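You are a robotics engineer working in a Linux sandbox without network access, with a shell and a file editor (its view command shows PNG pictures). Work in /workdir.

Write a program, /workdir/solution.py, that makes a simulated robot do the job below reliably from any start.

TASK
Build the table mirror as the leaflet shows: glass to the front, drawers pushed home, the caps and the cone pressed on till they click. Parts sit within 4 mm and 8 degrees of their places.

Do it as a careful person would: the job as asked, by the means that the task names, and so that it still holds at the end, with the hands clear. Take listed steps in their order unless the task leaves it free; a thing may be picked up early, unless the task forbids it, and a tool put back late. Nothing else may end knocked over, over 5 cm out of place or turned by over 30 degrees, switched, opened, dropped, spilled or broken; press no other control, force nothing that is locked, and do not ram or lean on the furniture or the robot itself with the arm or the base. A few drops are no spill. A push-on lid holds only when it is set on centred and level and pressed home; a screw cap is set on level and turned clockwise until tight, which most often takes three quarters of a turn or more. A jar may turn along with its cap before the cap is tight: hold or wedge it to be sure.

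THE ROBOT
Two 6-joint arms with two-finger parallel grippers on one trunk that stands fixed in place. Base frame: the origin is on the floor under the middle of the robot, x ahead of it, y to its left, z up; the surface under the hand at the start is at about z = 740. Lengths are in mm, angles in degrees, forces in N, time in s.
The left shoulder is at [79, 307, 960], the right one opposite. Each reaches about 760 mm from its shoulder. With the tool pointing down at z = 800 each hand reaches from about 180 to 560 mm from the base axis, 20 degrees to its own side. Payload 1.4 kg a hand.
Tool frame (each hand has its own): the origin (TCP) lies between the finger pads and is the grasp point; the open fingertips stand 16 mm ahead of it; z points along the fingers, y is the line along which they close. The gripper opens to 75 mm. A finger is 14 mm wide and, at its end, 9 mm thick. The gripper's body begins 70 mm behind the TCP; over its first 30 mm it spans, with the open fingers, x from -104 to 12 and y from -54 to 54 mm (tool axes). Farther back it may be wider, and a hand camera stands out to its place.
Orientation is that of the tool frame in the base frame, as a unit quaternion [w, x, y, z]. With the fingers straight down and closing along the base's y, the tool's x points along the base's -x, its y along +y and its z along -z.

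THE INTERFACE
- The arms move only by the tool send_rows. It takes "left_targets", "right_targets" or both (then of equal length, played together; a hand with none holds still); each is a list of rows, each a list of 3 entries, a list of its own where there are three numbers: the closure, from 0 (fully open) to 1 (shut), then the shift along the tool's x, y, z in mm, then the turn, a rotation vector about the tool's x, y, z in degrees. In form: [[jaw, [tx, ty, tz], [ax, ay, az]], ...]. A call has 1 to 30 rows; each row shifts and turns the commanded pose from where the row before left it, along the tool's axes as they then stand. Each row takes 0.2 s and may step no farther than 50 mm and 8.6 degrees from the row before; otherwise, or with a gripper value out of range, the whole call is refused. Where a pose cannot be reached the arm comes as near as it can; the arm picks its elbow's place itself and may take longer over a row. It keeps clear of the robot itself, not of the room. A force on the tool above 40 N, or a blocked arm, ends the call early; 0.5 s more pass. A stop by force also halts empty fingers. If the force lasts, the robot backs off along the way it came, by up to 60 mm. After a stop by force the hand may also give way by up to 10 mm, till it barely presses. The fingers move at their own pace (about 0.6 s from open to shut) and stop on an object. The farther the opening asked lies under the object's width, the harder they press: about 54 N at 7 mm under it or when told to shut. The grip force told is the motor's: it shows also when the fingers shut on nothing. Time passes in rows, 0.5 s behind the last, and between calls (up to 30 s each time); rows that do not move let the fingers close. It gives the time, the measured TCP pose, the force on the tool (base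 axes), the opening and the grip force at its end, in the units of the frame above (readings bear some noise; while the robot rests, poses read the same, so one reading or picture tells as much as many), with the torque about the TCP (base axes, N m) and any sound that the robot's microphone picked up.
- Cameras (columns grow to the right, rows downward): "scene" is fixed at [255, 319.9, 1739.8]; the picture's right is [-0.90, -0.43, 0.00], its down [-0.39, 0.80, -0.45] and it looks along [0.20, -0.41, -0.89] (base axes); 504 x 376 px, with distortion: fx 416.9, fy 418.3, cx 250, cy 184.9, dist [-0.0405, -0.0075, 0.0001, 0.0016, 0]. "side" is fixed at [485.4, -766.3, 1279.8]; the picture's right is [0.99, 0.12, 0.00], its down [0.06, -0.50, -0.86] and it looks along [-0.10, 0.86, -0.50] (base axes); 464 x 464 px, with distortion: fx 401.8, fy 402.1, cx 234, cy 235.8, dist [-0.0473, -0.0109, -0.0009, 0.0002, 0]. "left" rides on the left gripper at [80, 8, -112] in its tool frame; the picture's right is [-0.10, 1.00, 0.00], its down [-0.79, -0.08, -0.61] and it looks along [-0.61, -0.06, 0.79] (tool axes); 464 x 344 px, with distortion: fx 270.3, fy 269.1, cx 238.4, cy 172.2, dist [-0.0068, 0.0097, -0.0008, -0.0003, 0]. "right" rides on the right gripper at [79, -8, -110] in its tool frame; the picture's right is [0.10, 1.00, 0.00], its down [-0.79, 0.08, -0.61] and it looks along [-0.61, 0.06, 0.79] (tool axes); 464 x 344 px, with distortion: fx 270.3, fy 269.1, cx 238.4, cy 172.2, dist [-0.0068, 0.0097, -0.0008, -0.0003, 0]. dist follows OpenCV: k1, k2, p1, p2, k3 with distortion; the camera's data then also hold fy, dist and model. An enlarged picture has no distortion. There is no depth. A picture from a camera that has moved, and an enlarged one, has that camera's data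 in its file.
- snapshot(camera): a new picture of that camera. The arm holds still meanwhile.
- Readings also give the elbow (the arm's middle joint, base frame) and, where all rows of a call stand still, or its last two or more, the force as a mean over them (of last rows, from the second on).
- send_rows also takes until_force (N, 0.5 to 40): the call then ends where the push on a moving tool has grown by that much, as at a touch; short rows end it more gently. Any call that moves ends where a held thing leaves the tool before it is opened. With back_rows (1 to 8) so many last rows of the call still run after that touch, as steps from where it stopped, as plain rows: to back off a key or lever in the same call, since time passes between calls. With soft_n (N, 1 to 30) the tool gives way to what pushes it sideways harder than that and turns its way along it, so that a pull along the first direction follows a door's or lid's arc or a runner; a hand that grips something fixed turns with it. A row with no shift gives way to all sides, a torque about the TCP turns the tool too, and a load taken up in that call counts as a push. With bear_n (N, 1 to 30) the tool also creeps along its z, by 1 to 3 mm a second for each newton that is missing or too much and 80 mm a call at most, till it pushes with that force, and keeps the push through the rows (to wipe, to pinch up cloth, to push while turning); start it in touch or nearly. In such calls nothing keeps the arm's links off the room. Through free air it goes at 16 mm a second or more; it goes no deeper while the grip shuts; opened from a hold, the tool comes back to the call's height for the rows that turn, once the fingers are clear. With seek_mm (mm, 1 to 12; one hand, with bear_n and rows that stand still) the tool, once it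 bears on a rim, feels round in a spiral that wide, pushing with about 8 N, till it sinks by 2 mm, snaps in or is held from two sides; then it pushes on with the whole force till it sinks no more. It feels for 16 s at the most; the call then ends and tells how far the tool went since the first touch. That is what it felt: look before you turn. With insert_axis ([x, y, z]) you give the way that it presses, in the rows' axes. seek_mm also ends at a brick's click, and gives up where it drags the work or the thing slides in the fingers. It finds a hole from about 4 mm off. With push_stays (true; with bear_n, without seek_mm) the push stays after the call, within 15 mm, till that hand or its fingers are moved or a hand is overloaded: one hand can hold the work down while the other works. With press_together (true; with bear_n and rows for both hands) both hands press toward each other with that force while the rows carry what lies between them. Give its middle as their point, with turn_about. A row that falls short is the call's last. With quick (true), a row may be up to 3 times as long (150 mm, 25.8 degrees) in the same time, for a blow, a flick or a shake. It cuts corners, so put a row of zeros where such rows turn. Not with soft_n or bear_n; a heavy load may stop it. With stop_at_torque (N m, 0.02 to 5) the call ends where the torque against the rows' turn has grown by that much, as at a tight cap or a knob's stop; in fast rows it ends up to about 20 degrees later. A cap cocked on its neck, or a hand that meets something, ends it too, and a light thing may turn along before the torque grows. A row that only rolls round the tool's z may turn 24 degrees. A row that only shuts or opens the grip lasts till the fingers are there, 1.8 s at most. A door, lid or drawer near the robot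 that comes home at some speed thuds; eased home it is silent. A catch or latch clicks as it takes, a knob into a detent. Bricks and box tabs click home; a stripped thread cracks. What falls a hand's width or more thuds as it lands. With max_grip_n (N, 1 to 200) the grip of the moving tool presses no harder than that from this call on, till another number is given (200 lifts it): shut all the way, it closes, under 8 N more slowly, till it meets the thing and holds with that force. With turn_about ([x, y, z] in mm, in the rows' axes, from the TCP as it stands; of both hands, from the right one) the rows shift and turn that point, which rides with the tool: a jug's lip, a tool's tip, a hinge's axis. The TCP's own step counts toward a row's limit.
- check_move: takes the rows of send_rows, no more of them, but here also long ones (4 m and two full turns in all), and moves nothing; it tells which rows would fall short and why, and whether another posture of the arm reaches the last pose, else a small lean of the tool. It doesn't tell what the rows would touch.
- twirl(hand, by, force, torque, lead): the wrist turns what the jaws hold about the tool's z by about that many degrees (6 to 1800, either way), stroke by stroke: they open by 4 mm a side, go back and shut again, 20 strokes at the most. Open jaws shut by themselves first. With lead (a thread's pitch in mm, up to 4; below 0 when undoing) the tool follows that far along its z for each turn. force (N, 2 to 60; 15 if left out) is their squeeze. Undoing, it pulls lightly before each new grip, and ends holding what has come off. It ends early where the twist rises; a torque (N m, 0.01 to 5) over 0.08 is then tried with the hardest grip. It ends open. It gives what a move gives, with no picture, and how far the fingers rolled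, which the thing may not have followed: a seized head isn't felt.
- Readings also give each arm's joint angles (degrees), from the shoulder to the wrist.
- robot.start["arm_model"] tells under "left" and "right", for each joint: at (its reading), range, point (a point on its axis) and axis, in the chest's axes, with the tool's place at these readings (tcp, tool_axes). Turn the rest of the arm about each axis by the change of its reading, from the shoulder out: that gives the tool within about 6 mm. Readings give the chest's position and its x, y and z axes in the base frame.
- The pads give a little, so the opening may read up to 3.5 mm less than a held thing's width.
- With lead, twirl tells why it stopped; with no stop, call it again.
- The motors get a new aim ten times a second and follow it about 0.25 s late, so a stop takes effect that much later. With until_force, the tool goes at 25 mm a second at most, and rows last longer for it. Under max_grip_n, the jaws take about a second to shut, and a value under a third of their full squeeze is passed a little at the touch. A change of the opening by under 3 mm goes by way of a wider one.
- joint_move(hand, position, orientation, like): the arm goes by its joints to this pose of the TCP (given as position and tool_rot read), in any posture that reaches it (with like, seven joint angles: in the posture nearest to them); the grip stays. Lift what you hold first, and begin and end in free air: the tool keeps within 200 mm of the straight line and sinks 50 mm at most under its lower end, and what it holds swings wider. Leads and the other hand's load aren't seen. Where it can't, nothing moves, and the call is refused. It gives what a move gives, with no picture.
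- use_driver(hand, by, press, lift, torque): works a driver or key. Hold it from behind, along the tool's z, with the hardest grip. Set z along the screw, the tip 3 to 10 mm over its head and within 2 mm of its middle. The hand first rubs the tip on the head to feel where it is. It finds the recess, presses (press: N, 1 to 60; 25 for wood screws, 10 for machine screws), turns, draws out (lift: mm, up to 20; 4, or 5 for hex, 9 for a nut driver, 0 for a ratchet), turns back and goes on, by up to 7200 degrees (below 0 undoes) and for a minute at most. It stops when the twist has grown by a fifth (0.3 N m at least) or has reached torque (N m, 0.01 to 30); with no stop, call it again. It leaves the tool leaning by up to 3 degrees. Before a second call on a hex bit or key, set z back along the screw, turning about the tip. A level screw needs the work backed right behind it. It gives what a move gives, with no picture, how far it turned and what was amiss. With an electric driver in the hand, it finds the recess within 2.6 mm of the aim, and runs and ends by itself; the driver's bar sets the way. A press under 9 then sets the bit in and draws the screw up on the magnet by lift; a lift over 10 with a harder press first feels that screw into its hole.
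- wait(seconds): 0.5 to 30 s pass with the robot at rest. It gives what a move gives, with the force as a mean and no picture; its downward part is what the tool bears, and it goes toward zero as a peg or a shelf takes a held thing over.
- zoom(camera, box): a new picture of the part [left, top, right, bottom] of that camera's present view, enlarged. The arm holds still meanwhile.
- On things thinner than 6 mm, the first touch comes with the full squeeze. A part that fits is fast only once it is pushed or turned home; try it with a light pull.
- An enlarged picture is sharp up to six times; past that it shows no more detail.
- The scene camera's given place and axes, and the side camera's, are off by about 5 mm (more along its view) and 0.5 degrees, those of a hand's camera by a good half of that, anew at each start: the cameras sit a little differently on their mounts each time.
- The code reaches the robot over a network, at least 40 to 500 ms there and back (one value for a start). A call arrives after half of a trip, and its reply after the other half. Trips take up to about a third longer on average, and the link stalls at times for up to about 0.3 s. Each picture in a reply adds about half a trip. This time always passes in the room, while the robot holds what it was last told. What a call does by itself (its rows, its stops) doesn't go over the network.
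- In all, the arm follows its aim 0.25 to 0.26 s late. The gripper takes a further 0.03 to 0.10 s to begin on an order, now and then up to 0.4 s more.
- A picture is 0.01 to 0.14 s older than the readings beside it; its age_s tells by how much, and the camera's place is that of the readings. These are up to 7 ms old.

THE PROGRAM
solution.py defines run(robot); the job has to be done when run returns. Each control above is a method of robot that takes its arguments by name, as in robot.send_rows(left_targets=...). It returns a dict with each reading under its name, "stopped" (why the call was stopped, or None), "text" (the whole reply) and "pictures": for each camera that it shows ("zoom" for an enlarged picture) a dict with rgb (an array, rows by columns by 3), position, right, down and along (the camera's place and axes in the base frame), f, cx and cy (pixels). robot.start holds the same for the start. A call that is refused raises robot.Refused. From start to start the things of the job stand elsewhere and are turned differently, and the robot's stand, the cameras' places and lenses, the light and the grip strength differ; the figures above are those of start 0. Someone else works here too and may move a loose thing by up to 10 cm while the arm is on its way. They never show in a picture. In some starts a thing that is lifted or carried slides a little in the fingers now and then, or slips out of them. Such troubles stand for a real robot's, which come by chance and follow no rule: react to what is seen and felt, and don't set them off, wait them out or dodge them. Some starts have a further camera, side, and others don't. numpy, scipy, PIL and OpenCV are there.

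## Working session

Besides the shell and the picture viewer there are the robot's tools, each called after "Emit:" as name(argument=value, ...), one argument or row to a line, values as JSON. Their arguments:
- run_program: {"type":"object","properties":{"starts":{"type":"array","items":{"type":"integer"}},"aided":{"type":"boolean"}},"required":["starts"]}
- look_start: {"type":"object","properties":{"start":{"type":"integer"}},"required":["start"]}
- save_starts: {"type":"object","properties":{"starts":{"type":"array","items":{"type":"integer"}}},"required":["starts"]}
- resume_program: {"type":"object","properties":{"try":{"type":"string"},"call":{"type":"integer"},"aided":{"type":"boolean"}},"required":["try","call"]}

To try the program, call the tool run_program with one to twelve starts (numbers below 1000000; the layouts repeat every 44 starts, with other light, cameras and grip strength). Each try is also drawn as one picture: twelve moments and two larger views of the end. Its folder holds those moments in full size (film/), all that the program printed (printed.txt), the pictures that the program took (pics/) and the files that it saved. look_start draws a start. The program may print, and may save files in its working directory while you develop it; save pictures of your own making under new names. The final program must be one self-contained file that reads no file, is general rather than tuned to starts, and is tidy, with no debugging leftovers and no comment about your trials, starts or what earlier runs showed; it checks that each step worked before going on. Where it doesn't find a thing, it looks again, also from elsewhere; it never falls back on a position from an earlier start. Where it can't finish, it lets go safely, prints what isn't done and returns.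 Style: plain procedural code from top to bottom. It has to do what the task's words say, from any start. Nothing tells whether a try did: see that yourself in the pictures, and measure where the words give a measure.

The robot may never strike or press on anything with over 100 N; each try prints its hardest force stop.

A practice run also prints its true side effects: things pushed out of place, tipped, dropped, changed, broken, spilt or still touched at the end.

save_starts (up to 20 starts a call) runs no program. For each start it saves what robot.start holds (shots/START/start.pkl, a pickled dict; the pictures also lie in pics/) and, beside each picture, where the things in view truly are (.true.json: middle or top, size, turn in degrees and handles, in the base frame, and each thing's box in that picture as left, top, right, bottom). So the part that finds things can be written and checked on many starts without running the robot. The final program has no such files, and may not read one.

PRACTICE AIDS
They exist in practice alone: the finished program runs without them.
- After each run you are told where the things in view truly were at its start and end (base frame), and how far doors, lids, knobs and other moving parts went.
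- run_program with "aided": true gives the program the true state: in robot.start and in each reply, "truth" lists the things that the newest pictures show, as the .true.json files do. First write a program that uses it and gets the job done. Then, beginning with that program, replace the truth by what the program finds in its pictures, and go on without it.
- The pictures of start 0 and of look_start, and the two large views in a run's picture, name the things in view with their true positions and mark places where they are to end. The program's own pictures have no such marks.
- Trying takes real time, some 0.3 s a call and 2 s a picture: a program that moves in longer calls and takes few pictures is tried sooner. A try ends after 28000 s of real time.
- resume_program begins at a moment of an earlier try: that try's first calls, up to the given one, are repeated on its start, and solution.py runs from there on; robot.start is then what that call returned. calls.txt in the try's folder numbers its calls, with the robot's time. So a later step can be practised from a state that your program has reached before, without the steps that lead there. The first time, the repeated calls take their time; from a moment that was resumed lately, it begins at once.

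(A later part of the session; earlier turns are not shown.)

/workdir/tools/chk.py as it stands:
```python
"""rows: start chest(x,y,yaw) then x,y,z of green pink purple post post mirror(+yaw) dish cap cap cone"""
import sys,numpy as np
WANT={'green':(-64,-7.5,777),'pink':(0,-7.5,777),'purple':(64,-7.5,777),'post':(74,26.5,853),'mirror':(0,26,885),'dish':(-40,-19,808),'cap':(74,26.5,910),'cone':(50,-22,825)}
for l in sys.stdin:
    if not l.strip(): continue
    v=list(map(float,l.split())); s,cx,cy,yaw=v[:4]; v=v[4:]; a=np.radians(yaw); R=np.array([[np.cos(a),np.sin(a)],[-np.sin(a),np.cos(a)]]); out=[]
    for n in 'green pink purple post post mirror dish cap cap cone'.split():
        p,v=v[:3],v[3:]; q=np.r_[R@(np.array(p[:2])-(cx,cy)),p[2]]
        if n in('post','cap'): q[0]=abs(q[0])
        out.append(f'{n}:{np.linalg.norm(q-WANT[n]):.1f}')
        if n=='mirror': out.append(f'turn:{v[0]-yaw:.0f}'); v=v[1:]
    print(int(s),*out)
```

Emit:
run_program(
  starts=[213,214,230,234,245,250,258,305],
)

```text
start 213: the program ran to its end; ended at 926 s after 520 calls; force stops 0; side effects: none; picture: runs/056_start213/film.png
truly, at the start (base frame, mm): cream drawer chest middle [390.0, -130.0, 785.0], turned -79.0 degrees; green mini drawer middle [318.0, 120.0, 765.0], turned -91.0 degrees; pink mini drawer middle [465.0, 116.0, 765.0], turned -91.0 degrees; purple mini drawer middle [316.0, 30.0, 765.0], turned -91.0 degrees; gold mirror post middle [390.0, -302.0, 805.0], turned -91.0 degrees; gold mirror post middle [388.0, -382.0, 805.0], turned -91.0 degrees; round pink mirror middle [479.0, -344.0, 812.0], turned -91.0 degrees; blue earring dish middle [541.0, -2.0, 755.0], turned -68.0 degrees; white post cap middle [276.0, -267.0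, 759.0], turned -21.0 degrees; white post cap middle [280.0, -323.0, 759.0], turned 52.0 degrees; yellow ring cone middle [287.0, -413.0, 773.0], turned -91.0 degrees; lilac t-shirt middle [498.0, 348.0, 788.0]; white washing basket middle [475.0, 340.0, 785.0], turned 180.0 degrees; wooden parts stand middle [434.0, -343.0, 781.0], turned -91.0 degrees; folded lilac t-shirt middle [419.0, -634.0, 769.0], turned -89.0 degrees; folded lilac t-shirt middle [436.0, -629.0, 749.0], turned -91.0 degrees
truly, at the end (base frame, mm): cream drawer chest middle [473.0, -121.0, 785.0], turned -91.0 degrees; green mini drawer middle [467.0, -56.0, 777.0], turned -91.0 degrees; pink mini drawer middle [464.0, -120.0, 777.0], turned -92.0 degrees; purple mini drawer middle [464.0, -184.0, 777.0], turned -91.0 degrees; gold mirror post middle [500.0, -47.0, 853.0], turned -91.0 degrees; gold mirror post middle [498.0, -195.0, 853.0], turned 89.0 degrees; round pink mirror middle [499.0, -121.0, 885.0], turned -91.0 degrees; blue earring dish middle [454.0, -80.0, 808.0], turned -36.0 degrees; white post cap middle [498.0, -195.0, 910.0], turned -6.0 degrees; white post cap middle [500.0, -47.0, 910.0], turned 51.0 degrees; yellow ring cone middle [450.0, -170.0, 825.0], turned -167.0 degrees; wooden parts stand middle [434.0, -343.0, 781.0], turned -91.0 degrees; white washing basket middle [475.0, 340.0, 785.0], turned 180.0 degrees; lilac t-shirt middle [498.0, 348.0, 788.0]; green felt board middle [384.0, -137.0, 744.0], turned -91.0 degrees; folded lilac t-shirt middle [419.0, -634.0, 769.0], turned -89.0 degrees
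The mirror is built.

start 214: the program ran to its end; ended at 789 s after 473 calls; force stops 0; side effects: none; picture: runs/056_start214/film.png
truly, at the start (base frame, mm): cream drawer chest middle [404.0, -2.0, 785.0], turned 151.0 degrees; green mini drawer middle [306.0, 266.0, 765.0], turned -90.0 degrees; pink mini drawer middle [453.0, 266.0, 765.0], turned -90.0 degrees; purple mini drawer middle [306.0, 176.0, 765.0], turned -90.0 degrees; gold mirror post middle [388.0, -154.0, 805.0], turned -90.0 degrees; gold mirror post middle [388.0, -234.0, 805.0], turned -90.0 degrees; round pink mirror middle [478.0, -194.0, 812.0], turned -90.0 degrees; blue earring dish middle [211.0, 209.0, 752.0], turned -158.0 degrees; white post cap middle [288.0, -129.0, 759.0], turned -90.0 degrees; white post cap middle [288.0, -189.0, 759.0], turned -90.0 degrees; yellow ring cone middle [288.0, -249.0, 773.0], turned -90.0 degrees; green felt board middle [378.0, 11.0, 744.0], turned -90.0 degrees; wooden parts stand middle [433.0, -194.0, 781.0], turned -90.0 degrees; folded lilac t-shirt middle [419.0, -484.0, 769.0], turned -89.0 degrees; folded lilac t-shirt middle [436.0, -479.0, 749.0], turned -91.0 degrees
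truly, at the end (base frame, mm): cream drawer chest middle [463.0, 32.0, 785.0], turned -90.0 degrees; green mini drawer middle [457.0, 96.0, 777.0], turned -91.0 degrees; pink mini drawer middle [456.0, 32.0, 777.0], turned -89.0 degrees; purple mini drawer middle [456.0, -32.0, 777.0], turned -91.0 degrees; gold mirror post middle [490.0, 106.0, 853.0], turned -90.0 degrees; gold mirror post middle [489.0, -42.0, 853.0], turned -90.0 degrees; round pink mirror middle [489.0, 31.0, 885.0], turned -90.0 degrees; blue earring dish middle [445.0, 71.0, 808.0], turned 86.0 degrees; white post cap middle [489.0, -42.0, 910.0], turned -75.0 degrees; white post cap middle [490.0, 106.0, 910.0], turned -46.0 degrees; yellow ring cone middle [441.0, -18.0, 825.0], turned -166.0 degrees; folded lilac t-shirt middle [419.0, -484.0, 769.0], turned -89.0 degrees; folded lilac t-shirt middle [436.0, -479.0, 749.0], turned -91.0 degrees; wooden parts stand middle [433.0, -194.0, 781.0], turned -90.0 degrees; white washing basket middle [475.0, 490.0, 785.0], turned 180.0 degrees; lilac t-shirt middle [498.0, 498.0, 788.0]
The mirror is built.

start 230: the program ran to its end; ended at 840 s after 484 calls; force stops 0; side effects: none; picture: runs/056_start230/film.png
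truly, at the start (base frame, mm): cream drawer chest middle [581.0, 146.0, 785.0], turned 60.0 degrees; green mini drawer middle [409.0, 332.0, 765.0], turned 65.0 degrees; pink mini drawer middle [560.0, 315.0, 765.0], turned -90.0 degrees; purple mini drawer middle [413.0, 225.0, 765.0], turned -90.0 degrees; gold mirror post middle [495.0, -105.0, 805.0], turned -90.0 degrees; gold mirror post middle [495.0, -185.0, 805.0], turned -90.0 degrees; round pink mirror middle [585.0, -145.0, 812.0], turned -90.0 degrees; blue earring dish middle [433.0, -30.0, 756.0], turned -95.0 degrees; white post cap middle [395.0, -80.0, 759.0], turned -90.0 degrees; white post cap middle [397.0, -150.0, 759.0], turned -102.0 degrees; yellow ring cone middle [395.0, -200.0, 773.0], turned -90.0 degrees; green felt board middle [485.0, 60.0, 744.0], turned -90.0 degrees; folded lilac t-shirt middle [519.0, -434.0, 769.0], turned -89.0 degrees; folded lilac t-shirt middle [536.0, -429.0, 749.0], turned -91.0 degrees; wooden parts stand middle [540.0, -145.0, 781.0], turned -90.0 degrees
truly, at the end (base frame, mm): cream drawer chest middle [463.0, 51.0, 785.0], turned -90.0 degrees; green mini drawer middle [457.0, 115.0, 777.0], turned -90.0 degrees; pink mini drawer middle [456.0, 51.0, 777.0], turned -91.0 degrees; purple mini drawer middle [456.0, -13.0, 777.0], turned -91.0 degrees; gold mirror post middle [490.0, -23.0, 854.0], turned -90.0 degrees; gold mirror post middle [490.0, 125.0, 853.0], turned -90.0 degrees; round pink mirror middle [489.0, 50.0, 885.0], turned -90.0 degrees; blue earring dish middle [444.0, 90.0, 808.0], turned -110.0 degrees; white post cap middle [490.0, -24.0, 910.0], turned -75.0 degrees; white post cap middle [490.0, 125.0, 910.0], turned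 -101.0 degrees; yellow ring cone middle [441.0, 1.0, 825.0], turned -166.0 degrees; folded lilac t-shirt middle [519.0, -434.0, 769.0], turned -89.0 degrees; folded lilac t-shirt middle [536.0, -429.0, 749.0], turned -91.0 degrees
The mirror is built.

start 234: the program ran to its end; ended at 913 s after 496 calls; force stops 0; side effects: none; picture: runs/056_start234/film.png
truly, at the start (base frame, mm): cream drawer chest middle [495.0, -69.0, 785.0], turned 29.0 degrees; green mini drawer middle [413.0, 198.0, 765.0], turned -89.0 degrees; pink mini drawer middle [559.0, 210.0, 765.0], turned 101.0 degrees; purple mini drawer middle [414.0, 108.0, 765.0], turned -89.0 degrees; gold mirror post middle [500.0, -221.0, 805.0], turned -89.0 degrees; gold mirror post middle [500.0, -301.0, 805.0], turned -89.0 degrees; round pink mirror middle [590.0, -260.0, 812.0], turned -89.0 degrees; blue earring dish middle [642.0, 111.0, 754.0], turned 60.0 degrees; white post cap middle [399.0, -197.0, 759.0], turned -89.0 degrees; white post cap middle [400.0, -257.0, 759.0], turned -89.0 degrees; yellow ring cone middle [401.0, -317.0, 773.0], turned -89.0 degrees; wooden parts stand middle [545.0, -261.0, 781.0], turned -89.0 degrees; white washing basket middle [575.0, 390.0, 785.0], turned 180.0 degrees; lilac t-shirt middle [598.0, 398.0, 788.0]; green felt board middle [488.0, -56.0, 744.0], turned -89.0 degrees; folded lilac t-shirt middle [519.0, -584.0, 769.0], turned -89.0 degrees
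truly, at the end (base frame, mm): cream drawer chest middle [451.0, -76.0, 785.0], turned -129.0 degrees; green mini drawer middle [486.0, -22.0, 777.0], turned -130.0 degrees; pink mini drawer middle [446.0, -71.0, 777.0], turned -129.0 degrees; purple mini drawer middle [405.0, -121.0, 777.0], turned -128.0 degrees; gold mirror post middle [425.0, -150.0, 853.0], turned -129.0 degrees; gold mirror post middle [518.0, -35.0, 853.0], turned 51.0 degrees; round pink mirror middle [471.0, -93.0, 885.0], turned -129.0 degrees; blue earring dish middle [461.0, -32.0, 808.0], turned -52.0 degrees; white post cap middle [425.0, -150.0, 910.0], turned -113.0 degrees; white post cap middle [518.0, -35.0, 910.0], turned -54.0 degrees; yellow ring cone middle [402.0, -101.0, 825.0], turned 156.0 degrees
Trouble: the dish lies too far out for this grip
The mirror is built.

start 245: the program ran to its end; ended at 839 s after 510 calls; force stops 0; side effects: none; picture: runs/056_start245/film.png
truly, at the start (base frame, mm): cream drawer chest middle [446.0, -65.0, 785.0], turned 72.0 degrees; green mini drawer middle [292.0, 183.0, 765.0], turned -90.0 degrees; pink mini drawer middle [439.0, 183.0, 765.0], turned -90.0 degrees; purple mini drawer middle [292.0, 93.0, 765.0], turned -90.0 degrees; gold mirror post middle [372.0, -237.0, 805.0], turned -90.0 degrees; gold mirror post middle [372.0, -317.0, 805.0], turned -90.0 degrees; round pink mirror middle [462.0, -277.0, 812.0], turned -90.0 degrees; blue earring dish middle [283.0, 9.0, 756.0], turned 89.0 degrees; white post cap middle [272.0, -212.0, 759.0], turned -90.0 degrees; white post cap middle [272.0, -272.0, 759.0], turned -90.0 degrees; yellow ring cone middle [259.0, -348.0, 773.0], turned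 4.0 degrees; green felt board middle [363.0, -72.0, 744.0], turned -90.0 degrees; wooden parts stand middle [417.0, -277.0, 781.0], turned -90.0 degrees; folded lilac t-shirt middle [419.0, -584.0, 769.0], turned -89.0 degrees; folded lilac t-shirt middle [436.0, -579.0, 749.0], turned -91.0 degrees; table mirror leaflet middle [675.0, 19.0, 873.0], turned -87.0 degrees
truly, at the end (base frame, mm): cream drawer chest middle [386.0, -62.0, 785.0], turned -150.0 degrees; green mini drawer middle [439.0, -24.0, 777.0], turned -151.0 degrees; pink mini drawer middle [383.0, -56.0, 777.0], turned -149.0 degrees; purple mini drawer middle [328.0, -88.0, 777.0], turned -150.0 degrees; gold mirror post middle [463.0, -48.0, 853.0], turned -150.0 degrees; gold mirror post middle [335.0, -122.0, 853.0], turned 30.0 degrees; round pink mirror middle [400.0, -85.0, 885.0], turned -150.0 degrees; blue earring dish middle [412.0, -27.0, 808.0], turned -106.0 degrees; white post cap middle [335.0, -122.0, 910.0], turned -165.0 degrees; white post cap middle [463.0, -48.0, 910.0], turned -100.0 degrees; yellow ring cone middle [332.0, -68.0, 825.0], turned -133.0 degrees; wooden parts stand middle [417.0, -277.0, 781.0], turned -90.0 degrees; white washing basket middle [475.0, 390.0, 785.0], turned -180.0 degrees; lilac t-shirt middle [497.0, 398.0, 788.0]; folded lilac t-shirt middle [419.0, -584.0, 769.0], turned -89.0 degrees; folded lilac t-shirt middle [436.0, -579.0, 749.0], turned -91.0 degrees
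Trouble: the cap 1 has left the fingers
The mirror is built.

start 250: the program ran to its end; ended at 766 s after 492 calls; force stops 0; side effects: none; picture: runs/056_start250/film.png
truly, at the start (base frame, mm): cream drawer chest middle [464.0, -48.0, 785.0], turned 8.0 degrees; green mini drawer middle [445.0, 179.0, 765.0], turned -93.0 degrees; pink mini drawer middle [592.0, 170.0, 765.0], turned -93.0 degrees; purple mini drawer middle [440.0, 89.0, 765.0], turned -93.0 degrees; gold mirror post middle [502.0, -246.0, 805.0], turned -93.0 degrees; gold mirror post middle [497.0, -325.0, 805.0], turned -93.0 degrees; round pink mirror middle [589.0, -291.0, 812.0], turned -93.0 degrees; blue earring dish middle [637.0, -72.0, 756.0], turned 98.0 degrees; white post cap middle [414.0, -197.0, 759.0], turned -8.0 degrees; white post cap middle [400.0, -274.0, 759.0], turned -93.0 degrees; yellow ring cone middle [402.0, -343.0, 773.0], turned -46.0 degrees; wooden parts stand middle [544.0, -288.0, 781.0], turned -93.0 degrees; white washing basket middle [575.0, 390.0, 785.0], turned 180.0 degrees; lilac t-shirt middle [598.0, 398.0, 788.0]; green felt board middle [502.0, -80.0, 744.0], turned -93.0 degrees; folded lilac t-shirt middle [519.0, -584.0, 769.0], turned -89.0 degrees
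truly, at the end (base frame, mm): cream drawer chest middle [420.0, -44.0, 785.0], turned -94.0 degrees; green mini drawer middle [417.0, 21.0, 777.0], turned -95.0 degrees; pink mini drawer middle [413.0, -43.0, 777.0], turned -93.0 degrees; purple mini drawer middle [409.0, -106.0, 777.0], turned -94.0 degrees; gold mirror post middle [441.0, -119.0, 854.0], turned -94.0 degrees; gold mirror post middle [451.0, 29.0, 853.0], turned 86.0 degrees; round pink mirror middle [446.0, -45.0, 885.0], turned -94.0 degrees; blue earring dish middle [403.0, -2.0, 808.0], turned 49.0 degrees; white post cap middle [441.0, -120.0, 910.0], turned 78.0 degrees; white post cap middle [451.0, 29.0, 910.0], turned -23.0 degrees; yellow ring cone middle [395.0, -92.0, 825.0], turned -124.0 degrees
Trouble: the dish cannot be put by
The mirror is built.

start 258: the program ran to its end; ended at 778 s after 527 calls; force stops 0; side effects: none; picture: runs/056_start258/film.png
truly, at the start (base frame, mm): cream drawer chest middle [404.0, -2.0, 785.0], turned 151.0 degrees; green mini drawer middle [306.0, 266.0, 765.0], turned -90.0 degrees; pink mini drawer middle [453.0, 266.0, 765.0], turned -90.0 degrees; purple mini drawer middle [306.0, 176.0, 765.0], turned -90.0 degrees; gold mirror post middle [388.0, -154.0, 805.0], turned -90.0 degrees; gold mirror post middle [388.0, -234.0, 805.0], turned -90.0 degrees; round pink mirror middle [478.0, -194.0, 812.0], turned -90.0 degrees; white post cap middle [288.0, -129.0, 759.0], turned -90.0 degrees; white post cap middle [288.0, -189.0, 759.0], turned -90.0 degrees; yellow ring cone middle [288.0, -249.0, 773.0], turned -90.0 degrees; wooden parts stand middle [433.0, -194.0, 781.0], turned -90.0 degrees; green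 felt board middle [378.0, 11.0, 744.0], turned -90.0 degrees; folded lilac t-shirt middle [419.0, -484.0, 769.0], turned -89.0 degrees; folded lilac t-shirt middle [436.0, -479.0, 749.0], turned -91.0 degrees; table mirror leaflet middle [682.0, -50.0, 873.0], turned -91.0 degrees
truly, at the end (base frame, mm): cream drawer chest middle [463.0, 20.0, 785.0], turned -90.0 degrees; green mini drawer middle [456.0, 84.0, 777.0], turned -89.0 degrees; pink mini drawer middle [456.0, 21.0, 777.0], turned -90.0 degrees; purple mini drawer middle [455.0, -44.0, 777.0], turned -91.0 degrees; gold mirror post middle [489.0, 94.0, 853.0], turned -90.0 degrees; gold mirror post middle [489.0, -54.0, 853.0], turned -90.0 degrees; round pink mirror middle [489.0, 19.0, 885.0], turned -90.0 degrees; blue earring dish middle [444.0, 60.0, 808.0], turned 82.0 degrees; white post cap middle [489.0, -54.0, 910.0], turned -74.0 degrees; white post cap middle [489.0, 94.0, 910.0], turned -45.0 degrees; yellow ring cone middle [441.0, -30.0, 825.0], turned -165.0 degrees; folded lilac t-shirt middle [419.0, -484.0, 769.0], turned -89.0 degrees; folded lilac t-shirt middle [436.0, -479.0, 749.0], turned -91.0 degrees; wooden parts stand middle [433.0, -194.0, 781.0], turned -90.0 degrees; white washing basket middle [475.0, 490.0, 785.0], turned 180.0 degrees; lilac t-shirt middle [498.0, 498.0, 788.0]
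Trouble: the post 1 lies too far out for this grip
The mirror is built.

start 305: the program ran to its end; ended at 1142 s after 710 calls; force stops 0; side effects: none; picture: runs/056_start305/film.png
truly, at the start (base frame, mm): cream drawer chest middle [415.0, -30.0, 785.0], turned 34.0 degrees; green mini drawer middle [263.0, 215.0, 765.0], turned -90.0 degrees; pink mini drawer middle [423.0, 235.0, 765.0], turned -117.0 degrees; purple mini drawer middle [263.0, 125.0, 765.0], turned -90.0 degrees; gold mirror post middle [345.0, -205.0, 805.0], turned -90.0 degrees; gold mirror post middle [345.0, -285.0, 805.0], turned -90.0 degrees; round pink mirror middle [435.0, -245.0, 812.0], turned -90.0 degrees; blue earring dish middle [179.0, -16.0, 754.0], turned 78.0 degrees; white post cap middle [245.0, -180.0, 759.0], turned -90.0 degrees; white post cap middle [257.0, -228.0, 759.0], turned -68.0 degrees; yellow ring cone middle [245.0, -300.0, 773.0], turned -90.0 degrees; green felt board middle [335.0, -40.0, 744.0], turned -90.0 degrees; wooden parts stand middle [390.0, -245.0, 781.0], turned -90.0 degrees; folded lilac t-shirt middle [369.0, -534.0, 769.0], turned -89.0 degrees; folded lilac t-shirt middle [386.0, -529.0, 749.0], turned -91.0 degrees; table mirror leaflet middle [668.0, -79.0, 873.0], turned -85.0 degrees
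truly, at the end (base frame, mm): cream drawer chest middle [409.0, -22.0, 785.0], turned -81.0 degrees; green mini drawer middle [392.0, 39.0, 777.0], turned -81.0 degrees; pink mini drawer middle [403.0, -24.0, 777.0], turned -81.0 degrees; purple mini drawer middle [413.0, -87.0, 777.0], turned -80.0 degrees; gold mirror post middle [447.0, -91.0, 853.0], turned -81.0 degrees; gold mirror post middle [423.0, 55.0, 853.0], turned -81.0 degrees; round pink mirror middle [435.0, -18.0, 885.0], turned -81.0 degrees; blue earring dish middle [383.0, 14.0, 808.0], turned -4.0 degrees; white post cap middle [447.0, -91.0, 910.0], turned -80.0 degrees; white post cap middle [423.0, 55.0, 910.0], turned -74.0 degrees; yellow ring cone middle [395.0, -75.0, 825.0], turned -171.0 degrees; folded lilac t-shirt middle [369.0, -534.0, 769.0], turned -89.0 degrees; wooden parts stand middle [390.0, -245.0, 781.0], turned -90.0 degrees; white washing basket middle [425.0, 440.0, 785.0], turned 180.0 degrees; folded lilac t-shirt middle [386.0, -529.0, 749.0], turned -91.0 degrees; lilac t-shirt middle [448.0, 448.0, 788.0]
Trouble: the dish has left the fingers
Trouble: the dish is not seen where it was
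Trouble: the dish is not where it seemed to be
Trouble: the dish is not where it seemed to be
Trouble: the dish is not where it seemed to be
Trouble: not found: dish
Trouble: the dish is not where it seemed to be
Trouble: the dish is not where it seemed to be
Trouble: not found: dish
The mirror is built.
```

```bash
cd /workdir; python3 tools/chk.py <<'E'
213 473 -121 -91  467 -56 777  464 -120 777  464 -184 777  500 -47 853  498 -195 853  499 -121 885 -91  454 -80 808  498 -195 910  500 -47 910  450 -170 825
214 463 32 -90  457 96 777  456 32 777  456 -32 777  490 106 853  489 -42 853  489 31 885 -90  445 71 808  489 -42 910  490 106 910  441 -18 825
230 463 51 -90  457 115 777  456 51 777  456 -13 777  490 -23 854  490 125 853  489 50 885 -90  444 90 808  490 -24 910  490 125 910  441 1 825
234 451 -76 -129  486 -22 777  446 -71 777  405 -121 777  425 -150 853  518 -35 853  471 -93 885 -129  461 -32 808  425 -150 910  518 -35 910  402 -101 825
245 386 -62 -150  439 -24 777  383 -56 777  328 -88 777  463 -48 853  335 -122 853  400 -85 885 -150  412 -27 808  335 -122 910  463 -48 910  332 -68 825
250 420 -44 -94  417 21 777  413 -43 777  409 -106 777  441 -119 854  451 29 853  446 -45 885 -94  403 -2 808  441 -120 910  451 29 910  395 -92 825
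258 463 20 -90  456 84 777  456 21 777  455 -44 777  489 94 853  489 -54 853  489 19 885 -90  444 60 808  489 -54 910  489 94 910  441 -30 825
305 409 -22 -81  392 39 777  403 -24 777  413 -87 777  447 -91 853  423 55 853  435 -18 885 -81  383 14 808  447 -91 910  423 55 910  395 -75 825
E
for s in 213 214 230 234 245 250 258 305; do echo == $s; cat runs/056_start$s/printed.txt; done; cat runs/056_start305/calls.txt | head -5
```

```text
213 green:1.0 pink:1.7 purple:0.9 post:0.9 post:0.5 mirror:0.5 turn:0 dish:1.0 cap:0.5 cap:0.9 cone:0.6
214 green:1.5 pink:0.5 purple:0.5 post:0.5 post:0.5 mirror:1.0 turn:0 dish:1.4 cap:0.5 cap:0.5 cone:0.0
230 green:1.5 pink:0.5 purple:0.5 post:1.1 post:0.5 mirror:1.0 turn:0 dish:1.0 cap:1.1 cap:0.5 cone:0.0
234 green:0.7 pink:0.9 purple:0.1 post:0.2 post:0.2 mirror:0.7 turn:0 dish:1.0 cap:0.2 cap:0.2 cone:0.4
245 green:1.4 pink:0.9 purple:1.3 post:0.3 post:0.2 mirror:1.1 turn:0 dish:1.7 cap:0.2 cap:0.3 cone:0.3
250 green:0.6 pink:0.7 purple:1.6 post:1.2 post:1.2 mirror:0.8 turn:0 dish:1.1 cap:0.4 cap:1.2 cone:0.6
258 green:0.5 pink:1.1 purple:0.5 post:0.5 post:0.5 mirror:1.0 turn:0 dish:0.0 cap:0.5 cap:0.5 cone:0.0
305 green:1.1 pink:1.6 purple:1.5 post:0.3 post:0.6 mirror:0.3 turn:0 dish:1.1 cap:0.3 cap:0.6 cone:0.2
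== 213
The mirror is built.
== 214
The mirror is built.
== 230
The mirror is built.
== 234
Trouble: the dish lies too far out for this grip
The mirror is built.
== 245
Trouble: the cap 1 has left the fingers
The mirror is built.
== 250
Trouble: the dish cannot be put by
The mirror is built.
== 258
Trouble: the post 1 lies too far out for this grip
The mirror is built.
== 305
Trouble: the dish has left the fingers
Trouble: the dish is not seen where it was
Trouble: the dish is not where it seemed to be
Trouble: the dish is not where it seemed to be
Trouble: the dish is not where it seemed to be
Trouble: not found: dish
Trouble: the dish is not where it seemed to be
Trouble: the dish is not where it seemed to be
Trouble: not found: dish
The mirror is built.
1 1.1 s wait
2 1.1 s snapshot
3 1.3 s snapshot
4 2.9 s wait
5 8.1 s send_rows
```

View /workdir/runs/056_start305/film.png

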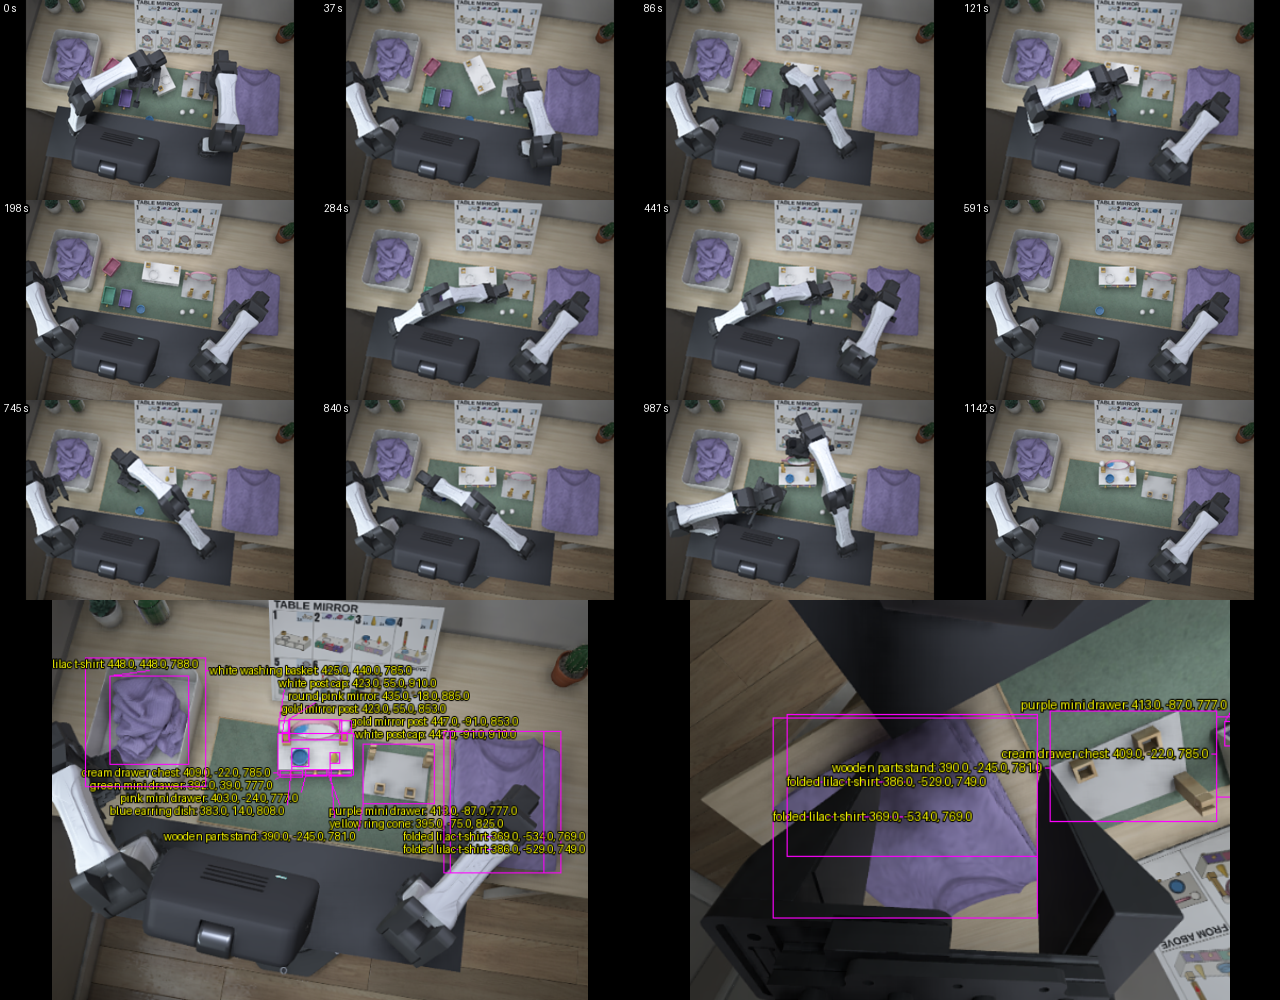

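```bash
cd /workdir; ls runs/056_start305/film; ls runs/056_start305/pics | grep png | tr '\n' ' ' | head -c 6000; echo; awk '{print $1,$2,$4}' runs/056_start305/calls.txt | awk '$3!="send_rows" && $3!="check_move"' | tr '\n' ';' | head -c 6000
```

```text
00_0s.png
01_37s.png
02_86s.png
03_121s.png
04_198s.png
05_284s.png
06_441s.png
07_591s.png
08_745s.png
09_840s.png
10_987s.png
11_1142s.png
000_left.png 000_right.png 000_scene.png 000_side.png 002_left.png 003_right.png 009_scene.png 010_zoom.png 011_zoom.png 012_zoom.png 013_zoom.png 016_left.png 017_zoom.png 018_left.png 020_left.png 021_zoom.png 022_left.png 025_left.png 029_right.png 030_zoom.png 031_right.png 033_right.png 034_zoom.png 035_right.png 038_right.png 041_right.png 042_zoom.png 044_right.png 052_right.png 054_right.png 055_zoom.png 061_right.png 062_zoom.png 065_right.png 066_zoom.png 068_right.png 069_zoom.png 071_right.png 082_scene.png 083_zoom.png 084_zoom.png 085_zoom.png 086_zoom.png 092_left.png 093_zoom.png 095_left.png 096_zoom.png 099_left.png 100_zoom.png 102_left.png 109_scene.png 110_zoom.png 111_zoom.png 112_zoom.png 113_zoom.png 115_right.png 116_zoom.png 119_right.png 120_zoom.png 127_scene.png 128_zoom.png 129_zoom.png 130_zoom.png 131_zoom.png 132_side.png 133_zoom.png 134_zoom.png 137_left.png 138_zoom.png 140_left.png 145_left.png 147_left.png 148_zoom.png 154_left.png 155_zoom.png 157_left.png 158_zoom.png 161_left.png 166_right.png 167_left.png 169_right.png 170_left.png 171_zoom.png 172_zoom.png 175_right.png 176_left.png 177_zoom.png 178_zoom.png 187_left.png 188_zoom.png 190_left.png 200_left.png 201_zoom.png 204_left.png 205_zoom.png 207_left.png 212_left.png 214_left.png 215_zoom.png 221_left.png 222_zoom.png 224_left.png 225_zoom.png 227_left.png 234_right.png 235_left.png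 237_right.png 238_left.png 239_zoom.png 240_zoom.png 242_right.png 243_left.png 244_zoom.png 245_zoom.png 247_right.png 248_left.png 249_zoom.png 250_zoom.png 252_right.png 253_left.png 254_zoom.png 255_zoom.png 264_left.png 265_zoom.png 269_left.png 277_left.png 278_zoom.png 281_left.png 282_zoom.png 284_left.png 289_left.png 291_left.png 292_zoom.png 297_left.png 298_zoom.png 301_left.png 302_zoom.png 304_left.png 310_right.png 311_left.png 314_right.png 315_left.png 316_zoom.png 317_zoom.png 319_right.png 320_left.png 321_zoom.png 322_zoom.png 330_left.png 331_zoom.png 335_left.png 343_left.png 344_zoom.png 349_right.png 350_zoom.png 352_right.png 358_left.png 359_right.png 361_left.png 362_right.png 363_zoom.png 364_zoom.png 366_left.png 367_right.png 368_zoom.png 369_zoom.png 376_right.png 377_zoom.png 380_left.png 382_left.png 384_left.png 385_zoom.png 387_left.png 388_zoom.png 393_scene.png 394_zoom.png 395_zoom.png 396_zoom.png 397_zoom.png 398_side.png 399_zoom.png 400_zoom.png 403_left.png 404_zoom.png 406_left.png 407_zoom.png 411_scene.png 412_zoom.png 413_zoom.png 414_zoom.png 415_zoom.png 416_side.png 417_zoom.png 418_zoom.png 420_left.png 422_left.png 424_left.png 426_left.png 428_left.png 430_left.png 434_right.png 436_right.png 440_scene.png 441_zoom.png 442_zoom.png 443_zoom.png 444_zoom.png 446_right.png 447_zoom.png 449_right.png 450_zoom.png 456_scene.png 457_zoom.png 458_zoom.png 459_zoom.png 460_zoom.png 461_side.png 462_zoom.png 463_zoom.png 465_left.png 467_left.png 469_left.png 471_left.png 473_left.png 474_zoom.png 476_left.png 477_zoom.png 481_scene.png 482_zoom.png 483_zoom.png 484_zoom.png 485_zoom.png 486_side.png 487_zoom.png 488_zoom.png 490_left.png 492_left.png 494_left.png 496_left.png 498_left.png 500_left.png 503_right.png 506_right.png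 510_scene.png 511_zoom.png 512_zoom.png 513_zoom.png 514_zoom.png 517_left.png 518_zoom.png 520_left.png 521_zoom.png 528_right.png 529_zoom.png 531_right.png 536_right.png 538_right.png 539_zoom.png 544_right.png 545_zoom.png 547_right.png 548_zoom.png 550_right.png 557_left.png 558_right.png 560_left.png 561_right.png 562_zoom.png 564_left.png 565_right.png 566_zoom.png 571_right.png 572_zoom.png 574_right.png 575_zoom.png 577_right.png 586_left.png 587_right.png 589_left.png 590_right.png 591_zoom.png 592_zoom.png 594_left.png 595_right.png 596_zoom.png 597_zoom.png 599_left.png 600_right.png 601_zoom.png 602_zoom.png 604_left.png 605_right.png 606_zoom.png 607_zoom.png 613_right.png 614_zoom.png 617_right.png 618_zoom.png 620_right.png 627_left.png 628_right.png 630_left.png 631_right.png 632_zoom.png 633_zoom.png 635_left.png 636_right.png 637_zoom.png 638_zoom.png 644_right.png 645_zoom.png 648_right.png 649_zoom.png 651_right.png 658_left.png 659_right.png 661_left.png 662_right.png 663_zoom.png 664_zoom.png 666_left.png 667_right.png 668_zoom.png 669_zoom.png 673_left.png 674_right.png 675_zoom.png 676_zoom.png 683_left.png 684_zoom.png 688_right.png 689_zoom.png 691_right.png 698_left.png 699_right.png 701_left.png 702_right.png 703_zoom.png 704_zoom.png 706_left.png 707_right.png 708_zoom.png 709_zoom.png 715_right.png 716_zoom.png 719_right.png 720_zoom.png 722_right.png 731_left.png 732_right.png 734_left.png 735_right.png 736_zoom.png 737_zoom.png 739_left.png 740_right.png 741_zoom.png 742_zoom.png 748_right.png 749_zoom.png 752_right.png 753_zoom.png 755_right.png 756_zoom.png 
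1 1.1 wait;2 1.1 snapshot;3 1.3 snapshot;4 2.9 wait;7 13.3 snapshot;8 14.3 zoom;9 14.4 zoom;10 14.6 zoom;11 14.7 zoom;13 21.3 snapshot;14 21.4 zoom;15 21.7 snapshot;17 24.7 snapshot;18 24.8 zoom;19 25.1 snapshot;21 29.5 snapshot;24 37.0 snapshot;25 37.1 zoom;26 37.4 snapshot;28 40.2 snapshot;29 40.3 zoom;30 40.6 snapshot;32 44.9 snapshot;34 52.2 snapshot;35 52.7 zoom;37 55.3 snapshot;43 68.5 snapshot;45 70.3 snapshot;46 70.7 zoom;51 77.7 snapshot;52 78.1 zoom;54 85.7 snapshot;55 86.1 zoom;57 87.6 snapshot;58 88.0 zoom;60 90.6 snapshot;65 99.1 wait;68 105.7 snapshot;69 105.8 zoom;70 105.9 zoom;71 106.0 zoom;72 106.2 zoom;76 122.8 snapshot;77 123.1 zoom;79 126.3 snapshot;80 126.8 zoom;82 142.9 snapshot;83 143.4 zoom;85 144.4 snapshot;86 146.7 wait;91 164.8 snapshot;92 164.9 zoom;93 165.0 zoom;94 165.2 zoom;95 165.5 zoom;97 172.4 snapshot;98 172.8 zoom;100 176.4 snapshot;101 176.8 zoom;102 179.3 wait;107 198.1 snapshot;108 198.3 zoom;109 198.4 zoom;110 198.5 zoom;111 198.6 zoom;112 200.2 snapshot;113 200.4 zoom;114 200.5 zoom;116 216.3 snapshot;117 216.7 zoom;119 219.3 snapshot;124 224.4 snapshot;126 226.0 snapshot;127 226.3 zoom;132 233.8 snapshot;133 234.3 zoom;135 238.0 snapshot;136 238.5 zoom;138 241.9 snapshot;143 251.0 snapshot;144 251.5 snapshot;146 253.2 snapshot;147 253.8 snapshot;148 254.2 zoom;149 254.8 zoom;151 256.5 snapshot;152 257.0 snapshot;153 257.4 zoom;154 257.9 zoom;162 272.4 snapshot;163 272.9 zoom;165 277.9 snapshot;174 295.1 snapshot;175 295.6 zoom;177 300.4 snapshot;178 300.9 zoom;180 303.6 snapshot;185 309.5 snapshot;187 311.3 snapshot;188 311.7 zoom;193 318.4 snapshot;194 318.7 zoom;196 320.4 snapshot;197 320.9 zoom;199 324.3 snapshot;205 337.5 snapshot;206 337.9 snapshot;208 339.5 snapshot;209 340.0 snapshot;210 340.4 zoom;211 340.8 zoom;213 342.6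 snapshot;214 343.1 snapshot;215 343.6 zoom;216 344.2 zoom;218 345.9 snapshot;219 346.5 snapshot;220 346.9 zoom;221 347.5 zoom;223 349.2 snapshot;224 349.9 snapshot;225 350.1 zoom;226 350.7 zoom;234 365.2 snapshot;235 365.7 zoom;238 376.2 snapshot;246 392.2 snapshot;247 392.8 zoom;249 397.4 snapshot;250 397.9 zoom;252 400.6 snapshot;257 409.0 snapshot;259 410.4 snapshot;260 410.7 zoom;265 418.2 snapshot;266 418.6 zoom;268 420.2 snapshot;269 420.6 zoom;271 424.0 snapshot;277 439.2 snapshot;278 439.7 snapshot;280 441.4 snapshot;281 441.9 snapshot;282 442.3 zoom;283 442.8 zoom;285 444.3 snapshot;286 444.9 snapshot;287 445.3 zoom;288 445.8 zoom;296 460.2 snapshot;297 460.8 zoom;300 469.8 snapshot;308 484.7 snapshot;309 485.1 zoom;313 499.6 snapshot;314 500.0 zoom;316 502.5 snapshot;322 517.7 snapshot;323 518.1 snapshot;325 519.6 snapshot;326 520.1 snapshot;327 520.5 zoom;328 520.9 zoom;330 522.6 snapshot;331 523.0 snapshot;332 523.4 zoom;333 523.9 zoom;339 535.2 snapshot;340 535.7 zoom;343 544.0 snapshot;345 546.8 snapshot;347 550.2 snapshot;348 550.5 zoom;350 553.8 snapshot;351 554.1 zoom;352 556.4 wait;355 562.4 snapshot;356 562.5 zoom;357 562.6 zoom;358 562.8 zoom;359 562.9 zoom;360 564.1 snapshot;361 564.2 zoom;362 564.3 zoom;365 578.7 snapshot;366 579.1 zoom;368 582.5 snapshot;369 582.9 zoom;370 585.0 wait;373 590.9 snapshot;374 591.0 zoom;375 591.1 zoom;376 591.3 zoom;377 591.4 zoom;378 592.6 snapshot;379 592.7 zoom;380 592.9 zoom;382 598.4 snapshot;384 601.6 snapshot;386 605.2 snapshot;388 608.0 snapshot;390 611.0 snapshot;392 617.0 snapshot;395 625.0 snapshot;397 630.2 snapshot;398 632.3 wait;401 640.1 snapshot;402 640.2 zoom;403 640.4 zoom;404 640.5 zoom;405 640.6 zoom;407 647.2 snapshot;408 647.5 zoom;410 651.0 snapshot;411 651.3 zoom;412 653.8 wait;417 671.6 snapshot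;418 671.7 zoom;419 671.8 zoom;420 671.9 zoom;421 672.0 zoom;422 673.2 snapshot;423 673.4 zoom;424 673.5 zoom;426 678.8 snapshot;428 681.9 snapshot;430 685.4 snapshot;432 688.2 snapshot;434 691.9 snapshot;435 692.2 zoom;437 695.7 snapshot;438 696.1 zoom;439 698.1 wait;442 704.2 snapshot;443 704.4 zoom;444 704.5 zoom;445 704.6 zoom;446 704.7 zoom;447 705.9 snapshot;448 706.0 zoom;449 706.1 zoom;451 711.8 snapshot;453 715.2 snapshot;455 719.1 snapshot;457 722.4 snapshot;459 725.9 snapshot;461 731.7 snapshot;464 740.0 snapshot;466 745.3 snapshot;467 747.8 wait;470 755.7 snapshot;471 755.8 zoom;472 755.9 zoom;473 756.0 zoom;474 756.1 zoom;477 770.7 snapshot;478 771.1 zoom;480 774.5 snapshot;481 774.8 zoom;487 808.2 snapshot;488 808.6 zoom;490 811.2 snapshot;495 817.1 snapshot;497 818.6 snapshot;498 819.0 zoom;503 825.8 snapshot;504 826.2 zoom;506 832.3 snapshot;507 832.8 zoom;509 835.3 snapshot;515 844.8 snapshot;516 845.1 snapshot;518 846.8 snapshot;519 847.1 snapshot;520 847.6 zoom;522 849.7 snapshot;523 850.0 snapshot;524 850.5 zoom;529 859.5 snapshot;530 860.1 zoom;532 865.6 snapshot;533 866.0 zoom;535 868.8 snapshot;543 892.7 snapshot;544 893.1 snapshot;546 894.6 snapshot;547 895.1 snapshot;548 895.5 zoom;549 895.9 zoom;551 897.6 snapshot;552 898.0 snapshot;553 898.4 zoom;554 898.9 zoom;556 900.7 snapshot;557 901.1 snapshot;558 901.4 zoom;559 901.9 zoom;561 903.5 snapshot;562 904.0 snapshot;563 904.4 zoom;564 904.9 zoom;570 916.5 snapshot;571 916.9 zoom;574 926.2 snapshot;575 926.7 zoom;577 929.8 snapshot;583 942.0 snapshot;584 942.6 snapshot;586 944.2 snapshot;587 944.7 snapshot;588 945.1 zoom;589 945.5 zoom;591 947.2 snapshot;592 947.6 snapshot;593 947.9 zoom;594 948.3 zoom;600 959.5 snapshot;601 960.0 zoom;604 968.9 snapshot;605 969.3 zoom;607 971.9 snapshot;613 987.5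 snapshot;614 988.0 snapshot;616 989.5 snapshot;617 989.9 snapshot;618 990.2 zoom;619 990.6 zoom;621 992.3 snapshot;622 992.9 snapshot;623 993.3 zoom;624 993.7 zoom;628 1004.0 snapshot;629 1004.6 snapshot;630 1004.8 zoom;631 1005.3 zoom;638 1018.6 snapshot;639 1019.0 zoom;643 1032.8 snapshot;644 1033.2 zoom;646 1035.8 snapshot;652 1050.0 snapshot;653 1050.5 snapshot;655 1051.9 snapshot;656 1052.5 snapshot;657 1052.9 zoom;658 1053.4 zoom;660 1055.2 snapshot;661 1055.8 snapshot;662 1056.1 zoom;663 1056.6 zoom;669 1067.6 snapshot;670 1068.1 zoom;673 1076.7 snapshot;674 1077.2 zoom;676 1080
```

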